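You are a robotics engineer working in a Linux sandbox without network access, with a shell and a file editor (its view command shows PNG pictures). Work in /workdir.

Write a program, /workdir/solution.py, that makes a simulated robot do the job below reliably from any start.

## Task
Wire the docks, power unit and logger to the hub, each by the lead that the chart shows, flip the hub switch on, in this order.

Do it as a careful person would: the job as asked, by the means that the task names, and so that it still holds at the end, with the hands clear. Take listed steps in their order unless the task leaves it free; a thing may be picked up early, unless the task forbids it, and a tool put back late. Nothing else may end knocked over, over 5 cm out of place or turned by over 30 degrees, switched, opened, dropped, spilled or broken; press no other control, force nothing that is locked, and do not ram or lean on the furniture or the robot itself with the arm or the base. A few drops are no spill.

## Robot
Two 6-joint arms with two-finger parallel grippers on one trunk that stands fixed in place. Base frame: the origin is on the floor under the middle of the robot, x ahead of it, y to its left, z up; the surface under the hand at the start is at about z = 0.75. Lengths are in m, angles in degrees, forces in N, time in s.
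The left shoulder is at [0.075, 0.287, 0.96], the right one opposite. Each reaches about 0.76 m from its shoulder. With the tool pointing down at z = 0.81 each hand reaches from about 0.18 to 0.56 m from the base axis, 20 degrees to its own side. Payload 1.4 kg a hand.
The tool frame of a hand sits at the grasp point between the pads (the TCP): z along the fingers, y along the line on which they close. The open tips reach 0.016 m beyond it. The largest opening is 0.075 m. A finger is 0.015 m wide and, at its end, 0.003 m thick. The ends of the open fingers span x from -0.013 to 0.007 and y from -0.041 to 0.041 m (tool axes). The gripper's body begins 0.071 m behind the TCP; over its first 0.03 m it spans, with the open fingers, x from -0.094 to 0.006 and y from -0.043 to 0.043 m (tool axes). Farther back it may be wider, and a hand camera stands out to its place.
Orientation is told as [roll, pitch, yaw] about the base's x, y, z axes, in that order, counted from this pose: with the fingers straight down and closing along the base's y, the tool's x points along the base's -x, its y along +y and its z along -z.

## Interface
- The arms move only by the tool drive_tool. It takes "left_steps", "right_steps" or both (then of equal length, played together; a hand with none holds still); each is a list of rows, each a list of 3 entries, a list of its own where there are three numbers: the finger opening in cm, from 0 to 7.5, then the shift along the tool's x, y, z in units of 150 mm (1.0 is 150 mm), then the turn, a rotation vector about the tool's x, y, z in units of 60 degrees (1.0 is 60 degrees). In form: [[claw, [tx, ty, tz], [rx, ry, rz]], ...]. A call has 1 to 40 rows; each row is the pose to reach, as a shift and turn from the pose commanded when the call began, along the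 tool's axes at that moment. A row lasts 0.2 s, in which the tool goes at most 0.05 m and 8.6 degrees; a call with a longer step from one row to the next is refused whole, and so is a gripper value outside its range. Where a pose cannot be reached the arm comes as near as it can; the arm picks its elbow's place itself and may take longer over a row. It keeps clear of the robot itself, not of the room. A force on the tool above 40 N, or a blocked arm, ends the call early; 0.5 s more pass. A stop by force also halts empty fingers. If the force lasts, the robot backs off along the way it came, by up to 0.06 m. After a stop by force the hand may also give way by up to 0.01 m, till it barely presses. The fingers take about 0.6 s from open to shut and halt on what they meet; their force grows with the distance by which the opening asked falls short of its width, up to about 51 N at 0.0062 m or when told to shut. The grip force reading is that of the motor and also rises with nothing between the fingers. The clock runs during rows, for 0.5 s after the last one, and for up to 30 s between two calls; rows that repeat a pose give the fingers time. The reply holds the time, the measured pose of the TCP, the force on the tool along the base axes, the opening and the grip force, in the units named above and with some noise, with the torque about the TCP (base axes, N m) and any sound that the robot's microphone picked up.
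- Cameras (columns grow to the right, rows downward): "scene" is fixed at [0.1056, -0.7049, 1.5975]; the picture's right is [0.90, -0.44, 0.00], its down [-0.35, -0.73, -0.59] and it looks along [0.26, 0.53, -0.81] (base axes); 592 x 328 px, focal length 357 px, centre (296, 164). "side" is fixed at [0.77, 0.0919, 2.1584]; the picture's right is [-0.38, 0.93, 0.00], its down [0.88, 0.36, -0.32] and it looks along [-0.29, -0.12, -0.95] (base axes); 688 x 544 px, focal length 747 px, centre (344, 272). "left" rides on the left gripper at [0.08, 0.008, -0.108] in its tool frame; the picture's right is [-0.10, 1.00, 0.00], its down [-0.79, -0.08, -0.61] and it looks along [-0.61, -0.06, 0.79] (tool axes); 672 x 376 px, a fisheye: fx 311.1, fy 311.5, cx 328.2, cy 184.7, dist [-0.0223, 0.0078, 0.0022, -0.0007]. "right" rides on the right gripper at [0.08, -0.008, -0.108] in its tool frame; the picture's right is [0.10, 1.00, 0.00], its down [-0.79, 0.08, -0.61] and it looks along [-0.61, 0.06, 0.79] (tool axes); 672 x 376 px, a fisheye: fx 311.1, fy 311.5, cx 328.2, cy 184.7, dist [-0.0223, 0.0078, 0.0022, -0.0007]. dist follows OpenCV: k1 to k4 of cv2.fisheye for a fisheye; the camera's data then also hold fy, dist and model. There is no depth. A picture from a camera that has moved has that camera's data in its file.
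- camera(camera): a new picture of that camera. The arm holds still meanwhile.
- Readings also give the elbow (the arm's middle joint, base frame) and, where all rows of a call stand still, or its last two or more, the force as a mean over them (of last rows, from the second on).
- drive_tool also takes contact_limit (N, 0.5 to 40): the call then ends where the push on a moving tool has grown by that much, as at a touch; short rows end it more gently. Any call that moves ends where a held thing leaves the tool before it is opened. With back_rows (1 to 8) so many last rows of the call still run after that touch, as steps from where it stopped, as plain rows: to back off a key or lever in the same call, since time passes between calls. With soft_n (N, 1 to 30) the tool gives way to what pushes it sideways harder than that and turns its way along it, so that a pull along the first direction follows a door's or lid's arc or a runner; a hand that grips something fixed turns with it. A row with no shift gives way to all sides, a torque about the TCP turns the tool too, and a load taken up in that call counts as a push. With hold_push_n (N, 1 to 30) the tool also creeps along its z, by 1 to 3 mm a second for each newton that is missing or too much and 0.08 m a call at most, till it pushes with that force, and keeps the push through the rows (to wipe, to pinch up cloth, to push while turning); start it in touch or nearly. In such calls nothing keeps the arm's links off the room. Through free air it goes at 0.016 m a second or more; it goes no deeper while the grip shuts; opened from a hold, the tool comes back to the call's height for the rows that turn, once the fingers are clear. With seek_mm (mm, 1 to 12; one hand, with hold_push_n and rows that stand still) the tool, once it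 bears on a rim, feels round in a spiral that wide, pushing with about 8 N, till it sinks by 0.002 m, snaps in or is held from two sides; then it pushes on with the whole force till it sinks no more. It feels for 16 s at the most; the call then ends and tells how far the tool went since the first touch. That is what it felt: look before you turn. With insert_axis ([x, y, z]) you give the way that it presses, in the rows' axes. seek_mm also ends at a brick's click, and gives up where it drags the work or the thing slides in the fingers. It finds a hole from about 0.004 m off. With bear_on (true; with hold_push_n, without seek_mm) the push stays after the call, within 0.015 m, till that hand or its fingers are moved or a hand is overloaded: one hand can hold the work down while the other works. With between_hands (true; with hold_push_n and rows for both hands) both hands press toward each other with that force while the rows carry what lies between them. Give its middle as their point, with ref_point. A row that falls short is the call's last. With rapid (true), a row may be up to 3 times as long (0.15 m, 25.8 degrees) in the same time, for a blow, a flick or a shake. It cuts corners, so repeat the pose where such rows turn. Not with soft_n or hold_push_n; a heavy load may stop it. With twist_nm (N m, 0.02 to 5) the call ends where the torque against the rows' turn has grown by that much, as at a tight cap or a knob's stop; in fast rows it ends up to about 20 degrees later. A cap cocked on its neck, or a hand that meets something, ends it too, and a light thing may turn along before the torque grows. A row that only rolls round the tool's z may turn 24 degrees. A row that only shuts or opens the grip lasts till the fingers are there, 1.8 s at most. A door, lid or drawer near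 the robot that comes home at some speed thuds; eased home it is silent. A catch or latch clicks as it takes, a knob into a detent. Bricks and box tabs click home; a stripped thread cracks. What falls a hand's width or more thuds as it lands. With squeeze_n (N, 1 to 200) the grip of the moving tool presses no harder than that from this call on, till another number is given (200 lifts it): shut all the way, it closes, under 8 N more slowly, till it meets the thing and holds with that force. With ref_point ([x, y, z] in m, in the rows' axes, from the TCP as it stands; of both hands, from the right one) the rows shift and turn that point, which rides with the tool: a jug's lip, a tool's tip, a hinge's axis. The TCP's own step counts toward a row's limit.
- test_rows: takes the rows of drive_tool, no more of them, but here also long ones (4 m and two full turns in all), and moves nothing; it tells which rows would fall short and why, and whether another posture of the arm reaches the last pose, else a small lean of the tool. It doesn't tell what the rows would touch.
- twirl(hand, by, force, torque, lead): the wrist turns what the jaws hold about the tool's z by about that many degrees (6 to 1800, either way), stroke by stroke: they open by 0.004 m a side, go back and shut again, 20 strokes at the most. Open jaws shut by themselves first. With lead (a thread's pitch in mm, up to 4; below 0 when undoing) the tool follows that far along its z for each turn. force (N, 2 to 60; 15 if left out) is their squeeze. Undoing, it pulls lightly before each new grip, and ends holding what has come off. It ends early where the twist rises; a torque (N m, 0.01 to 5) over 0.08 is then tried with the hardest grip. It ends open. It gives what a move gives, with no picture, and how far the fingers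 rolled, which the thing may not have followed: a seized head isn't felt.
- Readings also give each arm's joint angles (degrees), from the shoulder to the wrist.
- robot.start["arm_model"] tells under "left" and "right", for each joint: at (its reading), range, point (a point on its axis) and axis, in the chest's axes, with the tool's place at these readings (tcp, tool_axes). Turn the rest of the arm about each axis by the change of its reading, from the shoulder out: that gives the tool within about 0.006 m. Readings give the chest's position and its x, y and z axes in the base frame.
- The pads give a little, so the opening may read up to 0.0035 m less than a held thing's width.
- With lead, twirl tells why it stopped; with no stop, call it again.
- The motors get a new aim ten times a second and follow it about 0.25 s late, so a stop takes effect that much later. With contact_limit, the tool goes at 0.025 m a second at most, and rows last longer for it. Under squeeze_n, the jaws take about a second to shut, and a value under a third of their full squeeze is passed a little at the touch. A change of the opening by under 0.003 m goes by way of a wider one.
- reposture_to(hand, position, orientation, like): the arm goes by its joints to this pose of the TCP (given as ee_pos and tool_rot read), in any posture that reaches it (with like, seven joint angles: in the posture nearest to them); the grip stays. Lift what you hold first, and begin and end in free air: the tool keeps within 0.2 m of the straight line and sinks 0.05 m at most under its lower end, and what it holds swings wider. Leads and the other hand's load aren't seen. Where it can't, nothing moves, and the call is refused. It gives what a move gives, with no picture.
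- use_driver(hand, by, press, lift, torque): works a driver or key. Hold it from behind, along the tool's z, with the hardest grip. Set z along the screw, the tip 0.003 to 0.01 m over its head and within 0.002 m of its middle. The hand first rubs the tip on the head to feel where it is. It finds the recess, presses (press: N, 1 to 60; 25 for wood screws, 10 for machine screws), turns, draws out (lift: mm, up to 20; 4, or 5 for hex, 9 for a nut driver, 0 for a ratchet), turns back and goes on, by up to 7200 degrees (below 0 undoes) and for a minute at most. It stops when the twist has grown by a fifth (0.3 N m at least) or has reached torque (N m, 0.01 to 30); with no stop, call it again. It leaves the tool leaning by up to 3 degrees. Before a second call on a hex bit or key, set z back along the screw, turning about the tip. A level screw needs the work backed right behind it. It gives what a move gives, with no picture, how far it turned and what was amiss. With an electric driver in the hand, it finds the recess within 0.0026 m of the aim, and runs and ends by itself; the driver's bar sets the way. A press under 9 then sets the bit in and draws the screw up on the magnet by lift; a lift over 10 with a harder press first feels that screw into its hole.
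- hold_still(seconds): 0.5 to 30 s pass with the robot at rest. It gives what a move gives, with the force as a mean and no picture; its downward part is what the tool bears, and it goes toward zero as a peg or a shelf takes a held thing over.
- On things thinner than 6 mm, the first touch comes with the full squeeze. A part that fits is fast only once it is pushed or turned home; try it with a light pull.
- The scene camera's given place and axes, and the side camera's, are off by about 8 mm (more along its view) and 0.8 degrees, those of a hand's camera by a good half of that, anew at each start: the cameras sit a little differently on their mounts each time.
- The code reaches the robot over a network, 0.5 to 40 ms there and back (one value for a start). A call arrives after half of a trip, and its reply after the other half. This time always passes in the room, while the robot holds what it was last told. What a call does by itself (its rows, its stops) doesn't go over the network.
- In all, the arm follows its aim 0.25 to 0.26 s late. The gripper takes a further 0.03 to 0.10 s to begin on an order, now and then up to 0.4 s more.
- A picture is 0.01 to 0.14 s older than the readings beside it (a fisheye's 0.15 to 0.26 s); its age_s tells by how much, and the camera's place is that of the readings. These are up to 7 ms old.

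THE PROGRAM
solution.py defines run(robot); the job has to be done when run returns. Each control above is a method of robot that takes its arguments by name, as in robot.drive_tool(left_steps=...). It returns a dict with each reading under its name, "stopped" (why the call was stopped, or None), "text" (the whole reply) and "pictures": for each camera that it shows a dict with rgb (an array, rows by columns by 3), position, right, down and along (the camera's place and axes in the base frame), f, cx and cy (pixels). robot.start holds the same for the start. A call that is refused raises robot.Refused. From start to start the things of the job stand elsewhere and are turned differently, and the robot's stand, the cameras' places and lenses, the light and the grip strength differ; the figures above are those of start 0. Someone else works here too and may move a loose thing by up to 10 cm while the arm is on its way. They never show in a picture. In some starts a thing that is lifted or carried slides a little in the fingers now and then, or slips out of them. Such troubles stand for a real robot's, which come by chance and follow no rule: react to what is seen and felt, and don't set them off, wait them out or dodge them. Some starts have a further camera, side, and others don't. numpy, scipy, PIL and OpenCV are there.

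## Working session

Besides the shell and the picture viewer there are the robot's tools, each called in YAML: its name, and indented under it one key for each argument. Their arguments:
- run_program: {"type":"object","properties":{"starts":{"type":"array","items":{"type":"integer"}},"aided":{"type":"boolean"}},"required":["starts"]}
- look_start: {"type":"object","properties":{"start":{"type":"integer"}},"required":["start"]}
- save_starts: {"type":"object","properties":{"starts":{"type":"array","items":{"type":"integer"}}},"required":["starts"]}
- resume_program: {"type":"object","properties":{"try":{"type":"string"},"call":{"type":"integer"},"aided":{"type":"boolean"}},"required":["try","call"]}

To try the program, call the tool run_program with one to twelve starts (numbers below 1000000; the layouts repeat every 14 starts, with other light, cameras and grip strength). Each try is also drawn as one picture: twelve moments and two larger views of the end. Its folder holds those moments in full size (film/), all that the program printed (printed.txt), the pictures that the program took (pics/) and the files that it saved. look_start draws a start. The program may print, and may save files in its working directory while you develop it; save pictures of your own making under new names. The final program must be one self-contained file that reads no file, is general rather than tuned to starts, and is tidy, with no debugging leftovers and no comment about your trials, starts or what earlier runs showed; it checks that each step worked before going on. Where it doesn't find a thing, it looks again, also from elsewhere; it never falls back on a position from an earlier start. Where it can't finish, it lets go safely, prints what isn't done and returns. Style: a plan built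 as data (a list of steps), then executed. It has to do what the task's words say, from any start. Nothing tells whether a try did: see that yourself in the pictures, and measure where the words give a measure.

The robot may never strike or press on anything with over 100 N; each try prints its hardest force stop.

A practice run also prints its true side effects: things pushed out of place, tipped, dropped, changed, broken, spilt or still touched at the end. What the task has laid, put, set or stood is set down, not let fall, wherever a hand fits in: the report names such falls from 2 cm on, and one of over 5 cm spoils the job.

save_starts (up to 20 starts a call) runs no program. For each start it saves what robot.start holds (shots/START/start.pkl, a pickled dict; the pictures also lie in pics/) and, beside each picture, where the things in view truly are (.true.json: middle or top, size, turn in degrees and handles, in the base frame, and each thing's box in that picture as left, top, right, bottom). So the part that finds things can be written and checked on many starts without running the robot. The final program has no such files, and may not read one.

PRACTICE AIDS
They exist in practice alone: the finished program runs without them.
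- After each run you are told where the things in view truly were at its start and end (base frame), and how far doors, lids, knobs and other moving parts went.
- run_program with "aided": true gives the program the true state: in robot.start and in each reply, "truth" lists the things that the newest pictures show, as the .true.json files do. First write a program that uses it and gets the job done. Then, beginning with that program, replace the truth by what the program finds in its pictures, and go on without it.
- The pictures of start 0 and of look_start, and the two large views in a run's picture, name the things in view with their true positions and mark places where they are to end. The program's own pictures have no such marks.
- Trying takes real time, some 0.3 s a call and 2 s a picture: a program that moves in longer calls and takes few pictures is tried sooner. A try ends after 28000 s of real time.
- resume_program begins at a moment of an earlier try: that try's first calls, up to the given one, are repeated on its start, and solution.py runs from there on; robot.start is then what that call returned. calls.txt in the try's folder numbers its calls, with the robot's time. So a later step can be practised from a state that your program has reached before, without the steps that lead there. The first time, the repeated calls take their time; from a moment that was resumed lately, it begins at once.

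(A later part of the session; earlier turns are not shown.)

View /workdir/view/side0.png

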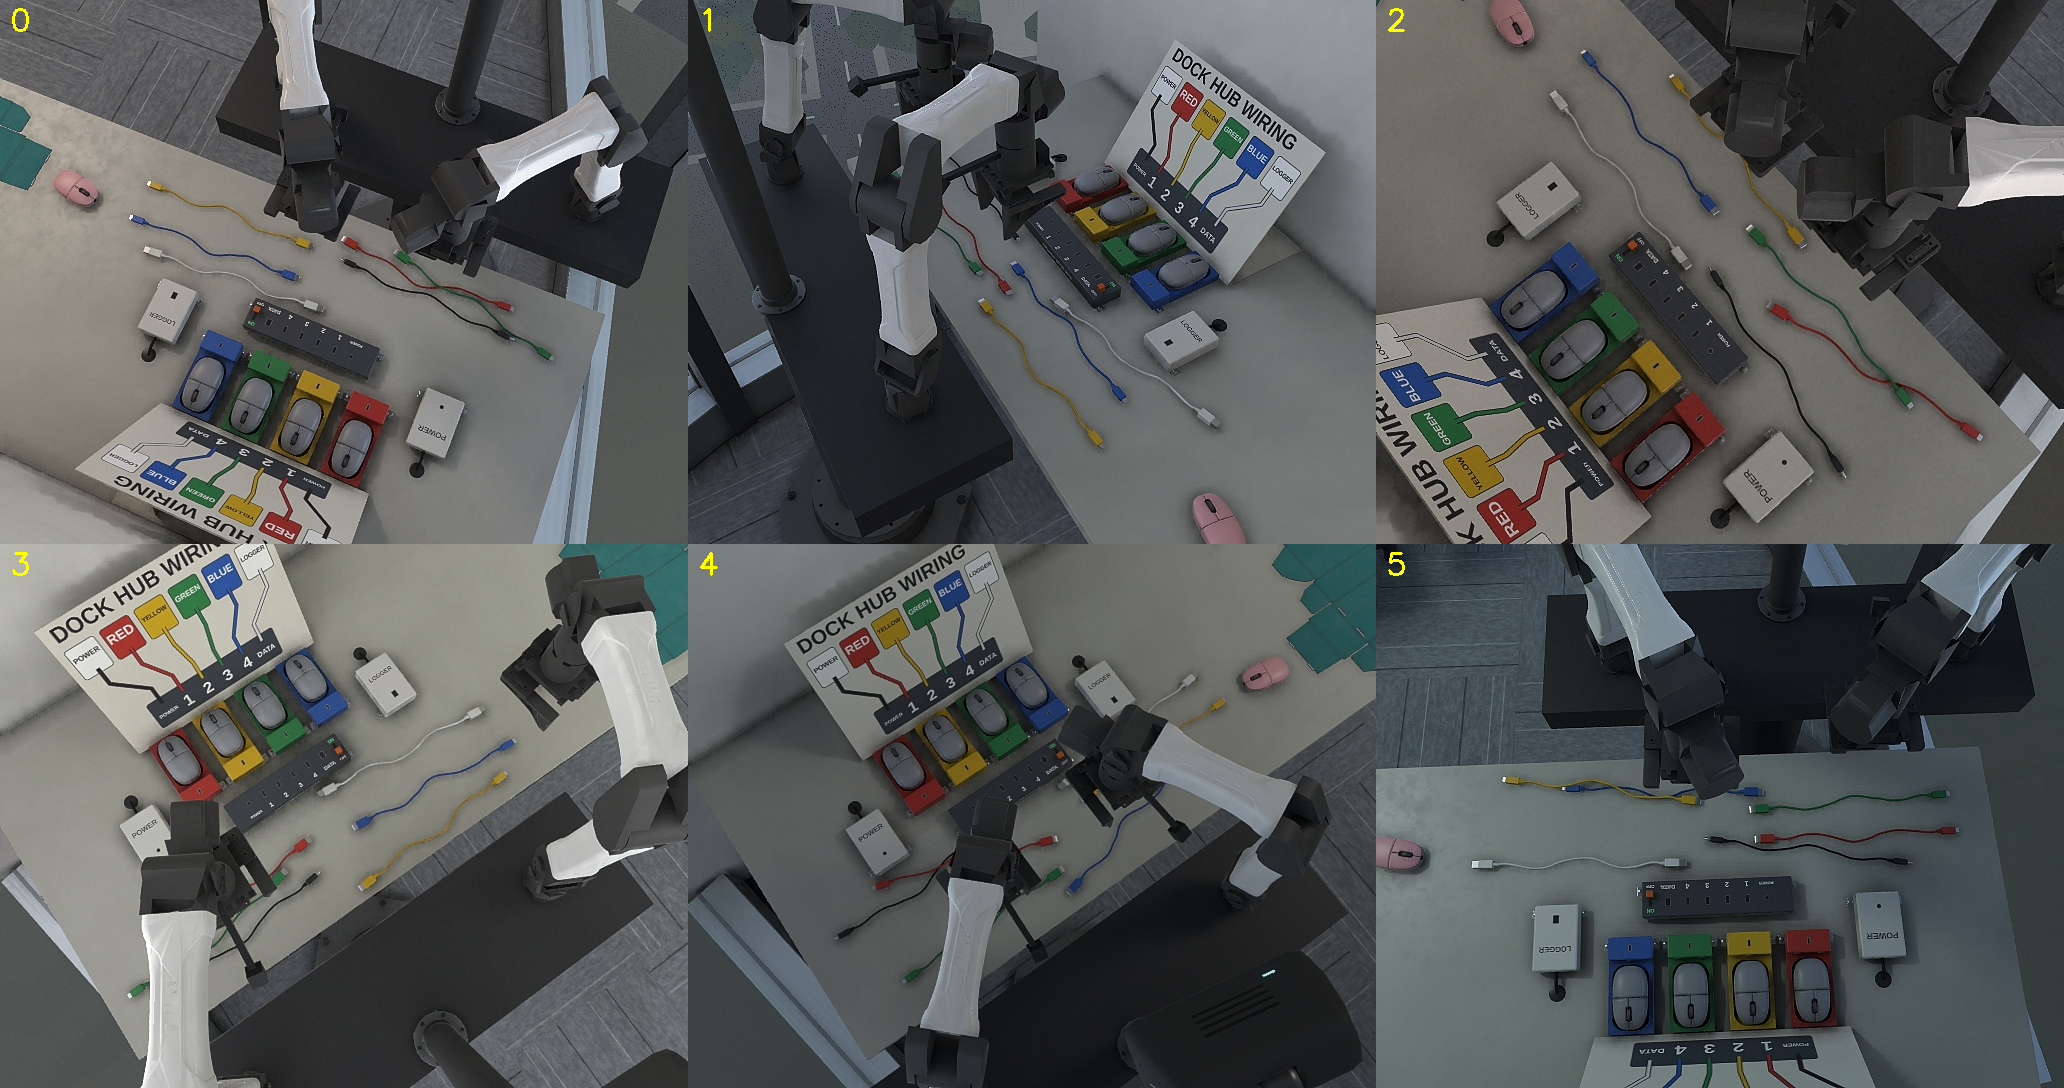

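View /workdir/view/side1.png

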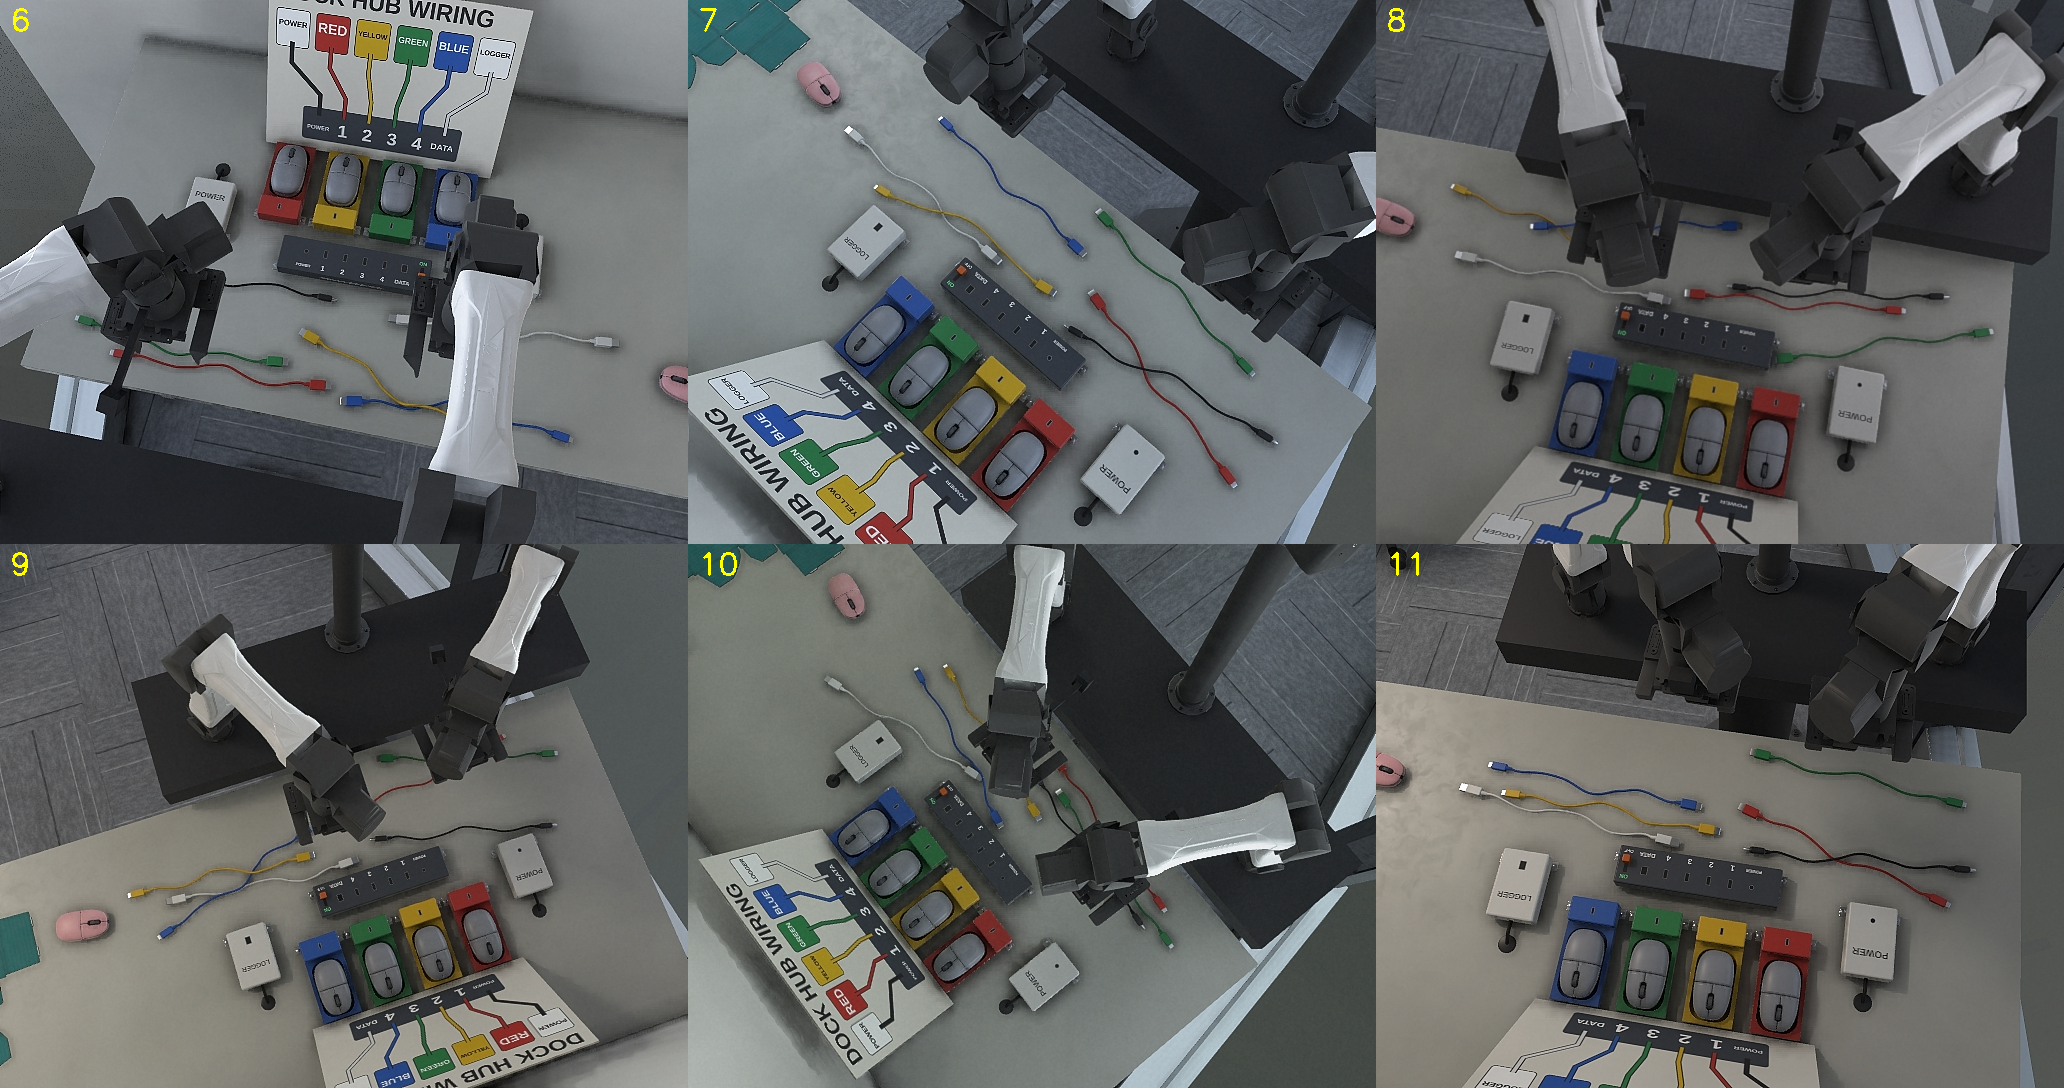

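View /workdir/view/scene0.png

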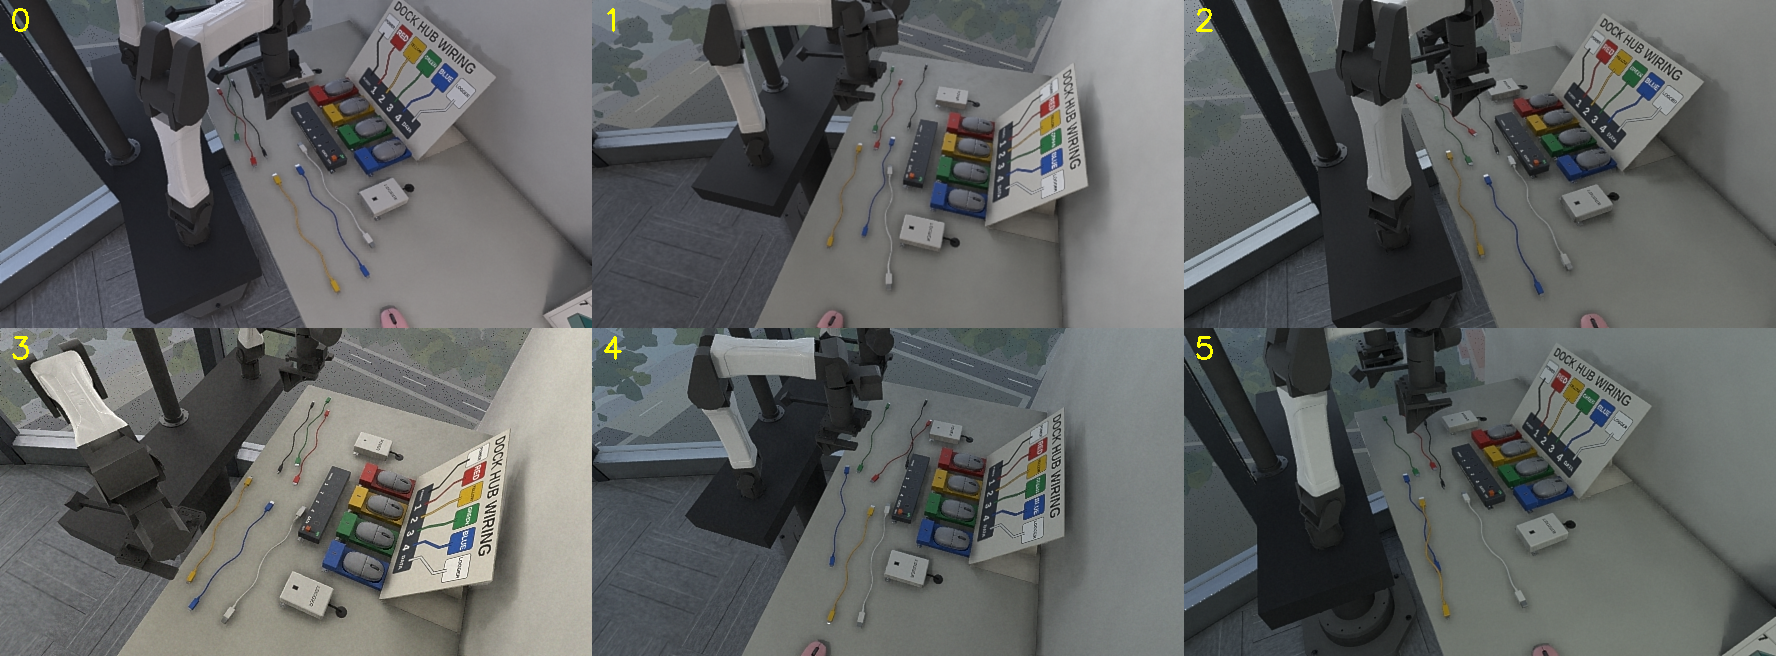

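```bash
cd /workdir; python3 - <<'E'
import json,glob,pickle
for i in range(14):
    th={}
    for f in glob.glob(f'shots/{i}/pics/*.true.json'):
        for t in json.load(open(f))['things']:
            th[(t['name'],tuple(t['centre']))]=t
    d=pickle.load(open(f'shots/{i}/start.pkl','rb'))
    print('==',i,d['left_ee_pos'],d['right_ee_pos'],d['chest position'], d['left_tool_rot'], d['right_tool_rot'], [k for k in d if isinstance(d[k],dict)])
    s=''
    for k,t in sorted(th.items()):
        if 'lead' in t['name']: continue
        s+=f" {t['name'].split()[0]}{int(t['size'][0]*1000) if 'size' in t else ''}:{t['centre'][0]:.3f},{t['centre'][1]:.3f},{t['centre'][2]:.3f},{t.get('yaw'):.0f}/{t.get('tilt')}"
    print(s)
    print(set(t['name'] for t in th.values() if 'plug' not in t['name'] and 'lead' not in t['name']))
E
```

```text
== 0 [0.2615, 0.0762, 1.0153] [0.3006, -0.1424, 1.0143] [0.0002, 0.0001, 0.9599] [-0.4, 0.1, 0.0] [0.0, 0.5, 0.1] ['pictures', 'arm_model']
 black11:0.310,-0.081,0.755,177/90 black11:0.329,0.249,0.755,-3/90 blue16:0.379,-0.184,0.754,2/90 blue13:0.391,-0.512,0.754,-178/90 green16:0.256,0.012,0.755,166/89 green13:0.333,0.331,0.754,-14/90 red16:0.269,-0.095,0.754,171/90 red13:0.273,0.229,0.754,2/90 yellow16:0.306,-0.185,0.754,1/90 yellow13:0.310,-0.514,0.754,-179/90
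set()
== 1 [0.2591, 0.088, 1.0166] [0.289, -0.1649, 1.015] [0.0, -0.0, 0.9601] [-0.9, -0.6, 0.0] [-0.3, 0.4, 0.2] ['pictures', 'arm_model']
 black11:0.412,0.351,0.755,1/90 black11:0.418,0.020,0.755,-179/90 blue16:0.378,-0.066,0.754,2/90 blue13:0.387,-0.395,0.754,-178/90 green13:0.283,0.307,0.754,4/90 green16:0.308,-0.021,0.754,-176/90 red13:0.333,0.237,0.754,0/90 red16:0.334,-0.092,0.754,-180/90 yellow16:0.281,-0.119,0.754,4/90 yellow13:0.306,-0.447,0.754,-176/90
set()
== 2 [0.2537, 0.1021, 1.0148] [0.2534, -0.0998, 1.0153] [-0.0, -0.0, 0.96] [0.2, -0.1, -0.1] [0.2, 0.1, 0.0] ['pictures', 'arm_model']
 black11:0.405,-0.039,0.755,172/90 black11:0.452,0.288,0.755,-8/90 blue13:0.323,-0.471,0.754,178/90 blue16:0.336,-0.142,0.754,-2/90 green13:0.310,0.279,0.755,-3/87 green16:0.312,-0.050,0.754,-178/90 red13:0.270,0.378,0.754,14/90 red16:0.365,0.065,0.754,-163/90 yellow13:0.238,-0.339,0.754,175/90 yellow16:0.265,-0.011,0.754,-5/90
set()
== 3 [0.3021, 0.1422, 1.015] [0.2738, -0.4426, 1.0116] [0.0, 0.0, 0.96] [0.5, 0.4, 0.1] [-0.7, 0.1, -0.1] ['pictures', 'arm_model']
 black11:0.274,0.356,0.755,7/90 black11:0.303,0.027,0.755,-174/90 blue13:0.301,-0.443,0.754,174/90 blue16:0.336,-0.116,0.754,-6/90 green13:0.316,0.406,0.754,0/90 green16:0.339,0.080,0.754,-166/90 red13:0.340,0.335,0.754,5/90 red16:0.367,0.008,0.754,-175/90 yellow16:0.236,-0.059,0.754,3/90 yellow13:0.255,-0.388,0.754,-177/90
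set()
== 4 [0.2642, 0.0708, 1.0154] [0.2778, -0.1856, 1.015] [-0.0001, -0.0001, 0.9602] [0.1, -0.2, -0.1] [0.1, 0.0, -0.1] ['pictures', 'arm_model']
 black11:0.429,0.332,0.755,-4/90 black11:0.441,0.003,0.755,-174/90 blue16:0.251,-0.081,0.754,14/90 blue13:0.329,-0.400,0.754,-166/90 green13:0.290,0.269,0.754,0/90 green16:0.292,-0.060,0.754,-180/90 red16:0.354,-0.085,0.754,160/90 red13:0.467,0.222,0.754,-15/90 yellow16:0.382,-0.213,0.754,1/90 yellow13:0.385,-0.542,0.754,-179/90
set()
== 5 [0.2596, 0.0824, 1.0153] [0.2922, -0.1604, 1.015] [-0.0001, -0.0001, 0.96] [-0.1, 0.1, -0.1] [0.3, 0.0, 0.0] ['pictures', 'arm_model']
 black11:0.376,-0.137,0.755,171/90 black11:0.429,0.189,0.755,-9/90 blue13:0.266,-0.398,0.754,177/90 blue16:0.286,-0.070,0.754,-3/90 green13:0.305,0.276,0.754,3/90 green16:0.320,-0.053,0.754,-177/90 red13:0.375,0.282,0.754,0/90 red16:0.377,-0.047,0.754,-180/90 yellow13:0.246,-0.510,0.754,171/90 yellow16:0.298,-0.185,0.755,-9/90
set()
== 6 [0.2692, 0.0483, 1.0156] [0.3095, -0.2999, 1.0154] [-0.0005, 0.0002, 0.9601] [0.0, -0.3, -0.1] [-0.2, -1.0, 0.2] ['pictures', 'arm_model']
 black11:0.469,-0.101,0.755,179/90 black11:0.472,0.230,0.755,-1/90 blue16:0.305,-0.182,0.754,10/90 blue13:0.314,-0.510,0.754,171/90 green16:0.344,-0.042,0.754,-172/90 green13:0.352,0.285,0.754,-6/90 red13:0.309,0.208,0.754,2/90 red16:0.320,-0.119,0.754,-173/90 yellow13:0.290,-0.402,0.754,168/90 yellow16:0.396,-0.093,0.754,-19/90
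set()
== 7 [0.3192, 0.0965, 1.0153] [0.3081, -0.3, 1.0141] [-0.0005, 0.0004, 0.9599] [-0.3, 0.0, -0.2] [-0.3, -0.3, 0.3] ['pictures', 'arm_model']
 black11:0.407,0.269,0.755,9/90 black11:0.474,-0.054,0.755,-169/90 blue13:0.334,-0.477,0.754,175/90 blue16:0.361,-0.149,0.754,-5/90 green16:0.289,-0.143,0.754,171/90 green13:0.338,0.182,0.754,-9/90 red16:0.410,-0.059,0.754,166/90 red13:0.491,0.259,0.754,-14/90 yellow16:0.450,-0.142,0.754,9/90 yellow13:0.503,-0.466,0.754,-171/90
set()
== 8 [0.2643, 0.0619, 1.0155] [0.2858, -0.1732, 1.0151] [0.0, 0.0, 0.96] [-0.4, 0.4, -0.2] [-0.1, -0.2, 0.1] ['pictures', 'arm_model']
 black11:0.234,0.294,0.755,10/90 black11:0.282,-0.033,0.755,-175/90 blue16:0.177,-0.071,0.754,11/90 blue13:0.241,-0.393,0.755,-168/87 green13:0.281,0.373,0.754,19/90 green16:0.387,0.063,0.754,-161/90 red13:0.271,0.226,0.754,6/90 red16:0.308,-0.100,0.754,-173/90 yellow13:0.202,-0.553,0.754,168/90 yellow16:0.272,-0.232,0.754,-12/90
set()
== 9 [0.2628, 0.0738, 1.0152] [0.2964, -0.1576, 1.0163] [-0.0002, -0.0003, 0.9601] [0.1, -0.1, -0.2] [0.0, -0.4, 0.1] ['pictures', 'arm_model']
 black11:0.348,-0.061,0.755,166/90 black11:0.427,0.260,0.755,-14/90 blue16:0.288,-0.200,0.754,16/90 blue13:0.393,-0.510,0.754,-163/90 green16:0.194,0.006,0.754,164/90 green13:0.287,0.321,0.754,-16/90 red13:0.227,0.233,0.755,11/87 red16:0.276,-0.092,0.754,-173/90 yellow13:0.302,-0.544,0.754,175/90 yellow16:0.336,-0.218,0.755,-4/89
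set()
== 10 [0.2932, 0.1606, 1.015] [0.2643, -0.0659, 1.0148] [0.0, 0.0, 0.9599] [0.3, 0.0, -0.1] [0.2, 0.2, 0.0] ['pictures', 'arm_model']
 black11:0.263,-0.066,0.755,176/90 black11:0.286,0.264,0.755,-4/90 blue13:0.316,-0.381,0.754,170/90 blue16:0.375,-0.058,0.754,-10/90 green16:0.248,-0.004,0.754,177/90 green13:0.267,0.324,0.754,-3/90 red16:0.212,-0.063,0.754,176/90 red13:0.233,0.265,0.754,-4/90 yellow13:0.266,-0.349,0.754,172/90 yellow16:0.309,-0.024,0.754,-8/90
set()
== 11 [0.2977, 0.1471, 1.0151] [0.2623, -0.0728, 1.0143] [0.0001, -0.0001, 0.9599] [0.2, 0.7, -0.1] [-0.4, 0.2, 0.3] ['pictures', 'arm_model']
 black11:0.398,0.374,0.755,3/90 black11:0.420,0.045,0.755,-178/90 blue13:0.341,-0.407,0.754,177/90 blue16:0.358,-0.078,0.754,-3/90 green16:0.248,0.030,0.754,174/90 green13:0.284,0.357,0.754,-6/90 red16:0.354,0.025,0.754,163/90 red13:0.455,0.338,0.754,-18/90 yellow13:0.386,-0.370,0.754,-179/90 yellow16:0.397,-0.041,0.754,-2/90
set()
== 12 [0.2696, 0.0339, 1.0151] [0.3064, -0.2492, 1.0152] [-0.0, -0.0, 0.9601] [0.2, 0.0, -0.2] [0.1, -0.1, -0.2] ['pictures', 'arm_model']
 black11:0.324,-0.064,0.755,170/90 black11:0.382,0.262,0.755,-10/90 blue16:0.273,-0.283,0.754,15/90 blue13:0.362,-0.599,0.754,-164/90 green16:0.178,-0.123,0.754,177/90 green13:0.198,0.206,0.754,-3/90 red13:0.242,0.204,0.754,2/90 red16:0.255,-0.125,0.754,-178/90 yellow13:0.180,-0.551,0.754,174/90 yellow16:0.214,-0.224,0.754,-6/90
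set()
== 13 [0.2593, 0.0867, 1.015] [0.3016, -0.1469, 1.0164] [-0.0, 0.0, 0.9601] [0.1, -0.1, -0.1] [0.2, -0.5, 0.0] ['pictures', 'arm_model']
 black11:0.271,0.282,0.755,-1/90 black11:0.314,-0.043,0.755,-167/90 blue13:0.356,-0.452,0.754,179/90 blue16:0.359,-0.123,0.754,-1/90 green16:0.265,-0.015,0.755,175/89 green13:0.333,0.305,0.754,-11/90 red16:0.356,-0.043,0.754,178/90 red13:0.368,0.286,0.754,-2/90 yellow13:0.264,-0.426,0.754,177/90 yellow16:0.283,-0.098,0.754,-3/90
set()
```

```bash
cd /workdir; mkdir -p dev; cat > dev/kin.py <<'E'
import numpy as np, pickle
from scipy.spatial.transform import Rotation as Rot
def rv(v): return Rot.from_rotvec(v).as_matrix()
class Arm:
    def __init__(s, m, chest):
        k=[i for i,r in enumerate(m['range']) if r[1]>r[0]]
        s.k=k
        s.at=np.array(m['at'])[k]; s.rng=np.array(m['range'])[k]
        s.pt=np.array(m['point'])[k]+chest; ax=np.array(m['axis'])[k]; s.ax=ax/np.linalg.norm(ax,axis=1)[:,None]
        s.tcp=np.array(m['tcp'])+chest; s.R=np.array(m['tool_axes']).T
    def fk(s,q):
        R=np.eye(3); t=np.zeros(3); P=[];A=[]
        for i in range(6):
            P.append(R@s.pt[i]+t); A.append(R@s.ax[i])
            Ri=rv(s.ax[i]*np.radians(q[i]-s.at[i])); ti=s.pt[i]-Ri@s.pt[i]
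            t=R@ti+t; R=R@Ri
        return R@s.tcp+t, R@s.R, np.array(P), np.array(A)
E
python3 - <<'E'
import sys; sys.path.insert(0,'/workdir/dev')
from kin import *
np.set_printoptions(precision=4,suppress=True)
for i in (0,3):
  d=pickle.load(open(f'/workdir/shots/{i}/start.pkl','rb'))
  for h in ('left','right'):
    a=Arm(d['arm_model'][h],np.array(d['chest position']))
    for q in ([0,0,90,0,90,0],):
        p,R,P,A=a.fk(q); print(h,q,p); print(R); print(np.hstack([P,A]))
E
```

```text
left [0, 0, 90, 0, 90, 0] [0.5656 0.3001 1.24  ]
[[ 0.0001  0.      1.    ]
 [-0.0001  1.     -0.    ]
 [-1.     -0.0001  0.0001]]
[[ 0.0602  0.3001  0.919   0.      0.     -1.    ]
 [ 0.0802  0.3001  0.9599 -0.      1.      0.    ]
 [ 0.0802  0.3001  1.2239 -0.      1.      0.    ]
 [ 0.3252  0.3001  1.284  -0.      1.      0.    ]
 [ 0.3993  0.3001  1.3234 -0.0001 -0.      1.    ]
 [ 0.4345  0.3001  1.284  -1.      0.     -0.0001]]
right [0, 0, 90, 0, 90, 0] [ 0.5655 -0.2998  1.2399]
[[ 0. -0.  1.]
 [-0.  1.  0.]
 [-1. -0.  0.]]
[[ 0.0602 -0.2999  0.919   0.      0.      1.    ]
 [ 0.0802 -0.2999  0.9599  0.      1.      0.    ]
 [ 0.0802 -0.2999  1.2239  0.      1.     -0.    ]
 [ 0.3252 -0.2999  1.2839  0.      1.     -0.    ]
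 [ 0.3992 -0.2999  1.3233  0.     -0.     -1.    ]
 [ 0.4345 -0.2999  1.2838  1.      0.      0.    ]]
left [0, 0, 90, 0, 90, 0] [0.5653 0.3    1.24  ]
[[ 0.0001  0.      1.    ]
 [ 0.      1.     -0.    ]
 [-1.     -0.      0.    ]]
[[ 0.06    0.3     0.9191  0.      0.     -1.    ]
 [ 0.08    0.3     0.96   -0.      1.      0.    ]
 [ 0.08    0.3     1.224  -0.      1.     -0.    ]
 [ 0.325   0.2999  1.284  -0.      1.     -0.    ]
 [ 0.399   0.3001  1.3235 -0.     -0.      1.    ]
 [ 0.4343  0.3     1.2839 -1.      0.     -0.    ]]
right [0, 0, 90, 0, 90, 0] [ 0.5654 -0.3     1.24  ]
[[ 0.      0.      1.    ]
 [-0.0001  1.     -0.0001]
 [-1.     -0.0001  0.0001]]
[[ 0.06   -0.3     0.9191  0.      0.      1.    ]
 [ 0.08   -0.3     0.96   -0.      1.      0.    ]
 [ 0.08   -0.3     1.224  -0.      1.      0.    ]
 [ 0.3251 -0.3     1.284  -0.      1.      0.    ]
 [ 0.3991 -0.3     1.3235 -0.     -0.     -1.    ]
 [ 0.4344 -0.3     1.2839  1.     -0.0001  0.0001]]
```

```bash
cd /workdir; cat > dev/ortho.py <<'E'
import numpy as np, cv2
def project(c,P):
    P=np.asarray(P,float); d=P-c['position']
    x,y,z=d@c['right'],d@c['down'],d@c['along']
    if 'dist' in c:
        r=np.hypot(x,y); th=np.arctan2(r,z); k=c['dist']; t2=th*th
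        td=th*(1+t2*(k[0]+t2*(k[1]+t2*(k[2]+t2*k[3])))); s=td/np.maximum(r,1e-9)
        return np.stack([c['cx']+c['f']*x*s,c['cy']+c['fy']*y*s],-1)
    return np.stack([c['cx']+c['f']*x/z,c['cy']+c['f']*y/z],-1)
def ortho(c,z,x0,x1,y0,y1,res):
    xs=np.arange(x1,x0,-res); ys=np.arange(y1,y0,-res)
    X,Y=np.meshgrid(xs,ys,indexing='ij')
    uv=project(c,np.stack([X,Y,np.full_like(X,z)],-1)).astype(np.float32)
    return cv2.remap(c['rgb'],uv[...,0],uv[...,1],cv2.INTER_CUBIC)
E
python3 - <<'E'
import sys; sys.path.insert(0,'/workdir/dev')
from ortho import *; import pickle
ims=[]
for i in (0,2,3,5,7,8,9,11,12):
    d=pickle.load(open(f'/workdir/shots/{i}/start.pkl','rb'))
    im=ortho(d['pictures']['side'],0.78,0.3,0.8,-0.4,0.3,0.001).copy()
    for x in np.arange(0.3,0.81,0.1): cv2.line(im,(0,int((0.8-x)*1000)),(700,int((0.8-x)*1000)),(255,0,255),1); cv2.putText(im,f'{x:.1f}',(0,int((0.8-x)*1000)-3),0,0.5,(255,255,0),1)
    for y in np.arange(-0.4,0.31,0.1): cv2.line(im,(int((0.3-y)*1000),0),(int((0.3-y)*1000),500),(255,0,255),1); cv2.putText(im,f'{y:.1f}',(int((0.3-y)*1000),15),0,0.5,(255,255,0),1)
    cv2.putText(im,str(i),(30,60),0,1,(0,255,255),2)
    ims.append(im[:500,:700])
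cv2.imwrite('/workdir/view/a.png',np.vstack([np.hstack(ims[k:k+3]) for k in (0,3,6)])[...,::-1])
E
```

```text
(no output)
```

View /workdir/view/a.png

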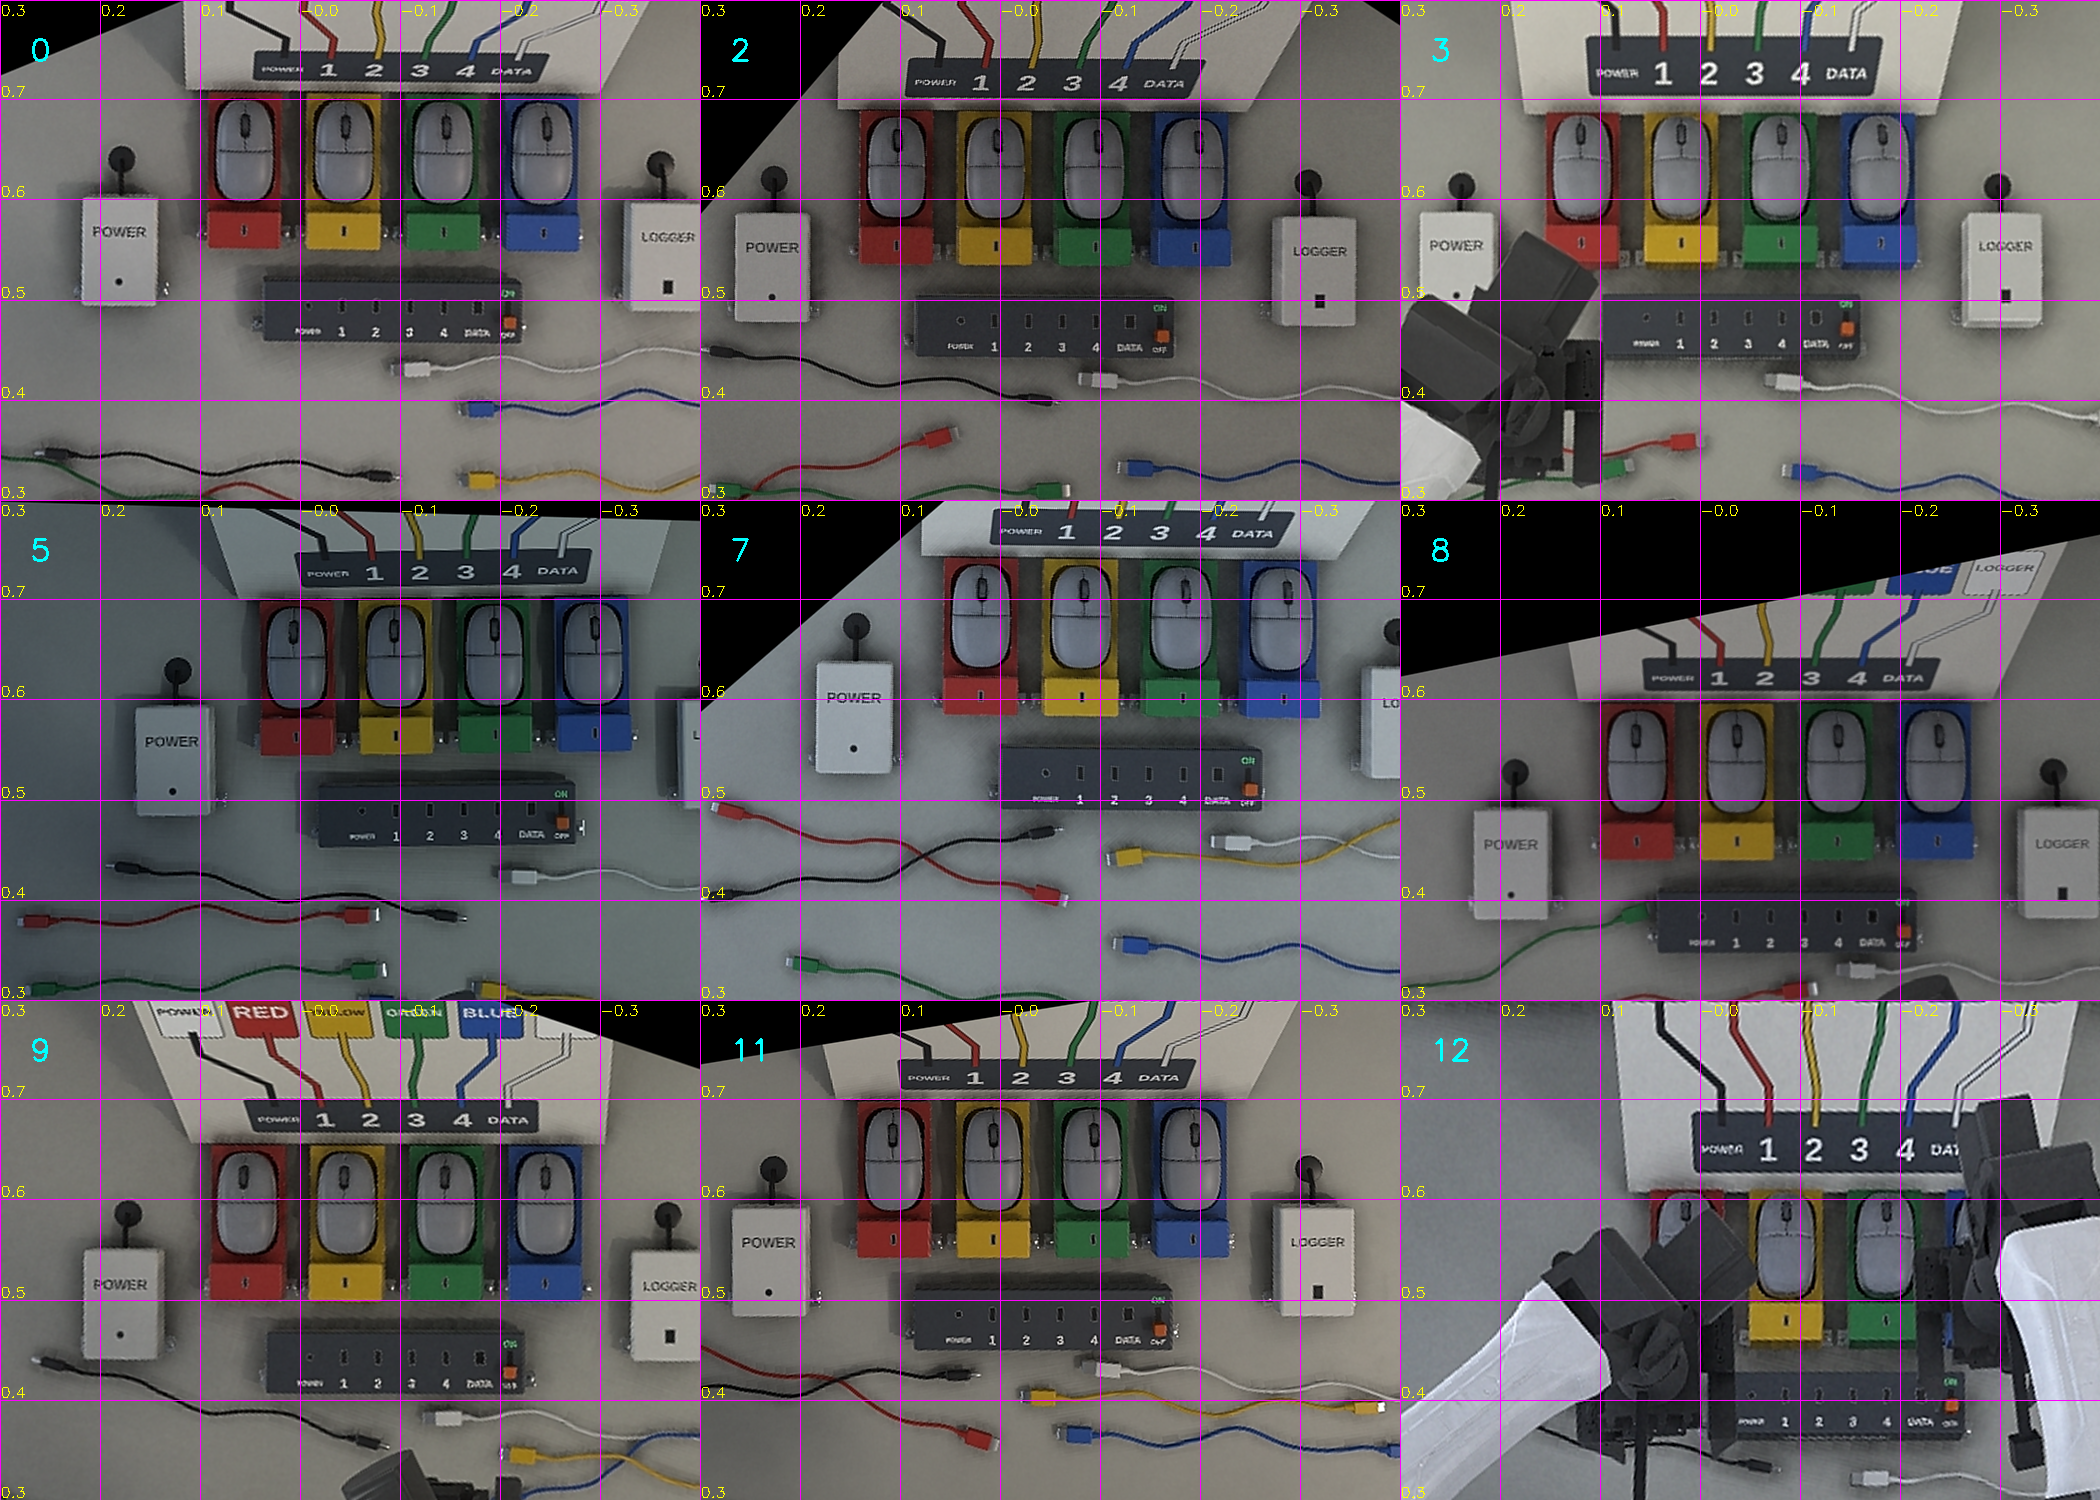

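```bash
cd /workdir; cat > dev/base.py <<'E'
import numpy as np, cv2, pickle, time
from scipy.spatial.transform import Rotation as Rot
np.set_printoptions(precision=4,suppress=True,linewidth=170)
R0=np.diag([-1.,1.,-1.])
def rv(v): return Rot.from_rotvec(v).as_matrix()
def lg(R): return Rot.from_matrix(R).as_rotvec()
def Rx(a): return rv([np.radians(a),0,0])
def Ry(a): return rv([0,np.radians(a),0])
def Rz(a): return rv([0,0,np.radians(a)])
def from_rpy(r): return Rot.from_euler('xyz',r,degrees=True).as_matrix()@R0
def to_rpy(R): return Rot.from_matrix(R@R0).as_euler('xyz',degrees=True)
def tool(yaw,tilt):
    "yaw 0: camera at -x; tilt>0: camera low, fingers point to yaw direction"
    return Rz(yaw)@Ry(-tilt)@R0
def unit(v): v=np.asarray(v,float); return v/np.linalg.norm(v)
def ik(hand,p,R):
    s=1 if hand=='left' else -1
    w=p-0.1663*R[:,2]-0.044*R[:,0]
    d=w[:2]-[0.06,0.3*s]; a=np.arctan2(d[1],d[0]); r=np.hypot(*d)-0.02; h=w[2]-0.96
    L=Rz(-np.degrees(a))@R; z=L[:,2]
    yaw5=np.arcsin(np.clip(z[1],-1,1)); pit=np.arctan2(-z[2],z[0])
    r4=r-0.074*np.cos(pit); h4=h+0.074*np.sin(pit); D=np.hypot(r4,h4)
    l1,l2=0.264,np.hypot(0.245,0.06); c=(D*D-l1*l1-l2*l2)/(2*l1*l2)
    e=np.arccos(np.clip(c,-1,1))
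    up=np.arctan2(h4,r4)+np.arctan2(l2*np.sin(e),l1+l2*np.cos(e))
    fore=up-e-np.arctan2(0.06,0.245)
    q2=np.pi/2-up; q3=up-fore; q4=pit+fore
    M=(Ry(np.degrees(pit))@Rz(np.degrees(yaw5))).T@L
    q6=np.arctan2(M[1,0],-M[2,0])
    q=np.degrees([-s*a,q2,q3,q4,np.pi/2+s*yaw5,-s*q6])
    return q, l1+l2-D
class Bot:
    def __init__(s,robot):
        s.r=robot; s.last=robot.start; s.log=[]; s.n=0
        s.claw={h:100*s.last[h+'_finger_gap'] for h in('left','right')}
    def pose(s,h): return np.array(s.last[h+'_ee_pos']),from_rpy(s.last[h+'_tool_rot'])
    def keep(s,r,tag):
        s.last={**s.last,**r}; s.log.append((tag,{k:v for k,v in r.items()})); return r
    def rows(s,h,p,R,claw=None,step=0.04,turn=7.5,hold=0):
        p0,Rn=s.pose(h); t=Rn.T@(np.asarray(p)-p0); w=lg(Rn.T@R)
        n=int(max(1,np.ceil(np.linalg.norm(t)/step),np.ceil(np.degrees(np.linalg.norm(w))/turn)))
        if claw is not None: s.claw[h]=claw
        return [[s.claw[h],list(t*min(k,n)/n/0.15),list(np.degrees(w)*min(k,n)/n/60)] for k in range(1,n+1+hold)]
    def go(s,h,p,R,claw=None,step=0.04,turn=7.5,hold=0,**kw):
        r=s.keep(s.r.drive_tool(**{h+'_steps':s.rows(h,p,R,claw,step,turn,hold)},**kw),'go')
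        p1,R1=s.pose(h)
        print(f"go {h} t={r['clock']:.1f} err mm",np.round((p1-p)*1000,1),'deg',np.round(np.degrees(lg(R1@R.T)),1),'F',r[h+'_force'],'gap',r[h+'_finger_gap'],r[h+'_grasp_force'],'q',r[h+'_joint angles'],r['stopped'] or '')
        return r
    def grip(s,h,claw,n=1,**kw):
        s.claw[h]=claw
        r=s.keep(s.r.drive_tool(**{h+'_steps':[[claw,[0,0,0],[0,0,0]]]*n},**kw),'grip')
        print('grip',h,r[h+'_finger_gap'],r[h+'_grasp_force'],r['stopped'] or ''); return r
    def cam(s,name,tag=''):
        r=s.keep(s.r.camera(camera=name),'cam '+name+' '+tag); return r['pictures'][name]
    def save(s): pickle.dump(s.log,open('log.pkl','wb'))
E
cat > dev/mk.sh <<'E'
#!/bin/bash
cd /workdir/dev; cat "$@" > ../solution.py; python3 -m py_compile ../solution.py
E
chmod +x dev/mk.sh
python3 - <<'E'
import sys; sys.path.insert(0,'/workdir/dev')
from base import *; from kin import Arm
d=pickle.load(open('/workdir/shots/0/start.pkl','rb'))
for h in('left','right'):
    a=Arm(d['arm_model'][h],np.array(d['chest position']))
    for q in ([30,20,80,40,70,50],[-20,50,60,-40,130,-80]):
        p,R,_,_=a.fk(q); print(h,q,ik(h,p,R))
E
cat > dev/e1.py <<'E'
def look(b,h,target,yaw,pitch,dist):
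    "camera looks along yaw, pitch below horizon at target"
    tilt=90-pitch-37.6
    R=tool(yaw,tilt); al=R@np.array([-0.61,0,0.79])
    return np.array(target)-dist*al-R@np.array([0.08,0,-0.108]),R
def run(robot):
    import os; print(os.getcwd(), os.listdir('.'), os.path.exists('/workdir/dev'))
    b=Bot(robot); t=time.time()
    print([k for k in dir(robot) if k[0]!='_'])
    r=b.go('left',[0.3,0.3,1.0],tool(0,0)); print(r['text'], list(r), list(r['pictures']))
    b.go('right',[0.50,-0.10,0.90],tool(0,0)); b.cam('right','hub')
    b.go('right',[0.51,-0.16,0.83],tool(0,0)); b.cam('right','hub'); b.cam('side')
    b.go('right',[0.52,-0.10,0.86],tool(0,-15)); b.cam('right','hub')
    b.go('right',[0.51,-0.37,0.86],tool(0,0))
    b.go('right',[0.51,-0.37,0.82],tool(0,0)); b.cam('right','logger')
    b.go('right',[0.40,-0.3,0.88],tool(0,0))
    b.go('right',[0.34,-0.185,0.79],tool(0,-20)); b.cam('right','A')
    b.go('right',[0.34,-0.185,0.85],tool(0,0))
    b.go('right',[0.34,-0.185,0.85],tool(-90,20))
    b.go('right',[0.306,-0.19,0.785],tool(-90,25)); b.cam('right','A tip')
    b.go('right',[0.379,-0.19,0.785],tool(-90,25)); b.cam('right','A tip')
    b.go('right',[0.415,-0.13,0.80],tool(-90,25)); b.cam('right','B tip')
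    b.go('right',[0.35,-0.1,0.9],tool(0,0))
    b.go('right',[0.35,-0.09,0.85],tool(90,0))
    b.go('right',[0.27,-0.09,0.785],tool(90,25)); b.cam('right','red tip')
    b.go('right',[0.35,-0.1,0.95],tool(90,0))
    b.go('right',[0.35,-0.1,0.92],tool(0,0))
    b.go('left',[0.35,0.15,0.96],tool(-90,30)); b.cam('left','gripper'); b.cam('side'); b.cam('scene')
    b.grip('right',1.6); b.cam('left','gripper'); b.cam('right')
    b.go('right',[0.35,-0.05,0.92],tool(90,0)); b.cam('left','gripper')
    print('real time',time.time()-t)
    b.save()
E
dev/mk.sh base.py e1.py
```

```text
left [30, 20, 80, 40, 70, 50] (array([29.9747, 20.0442, 79.9502, 40.0045, 69.9822, 49.9844]), np.float64(0.08370236214959931))
left [-20, 50, 60, -40, 130, -80] (array([-19.9974,  50.099 ,  59.8349, -39.9429, 130.0034, -79.9977]), np.float64(0.04114680898525369))
right [30, 20, 80, 40, 70, 50] (array([29.9942, 20.0564, 79.9379, 40.0069, 69.9943, 49.995 ]), np.float64(0.08367220282426285))
right [-20, 50, 60, -40, 130, -80] (array([-19.9736,  50.0716,  59.9293, -40.0085, 130.0254, -80.0112]), np.float64(0.041313386253506834))
```

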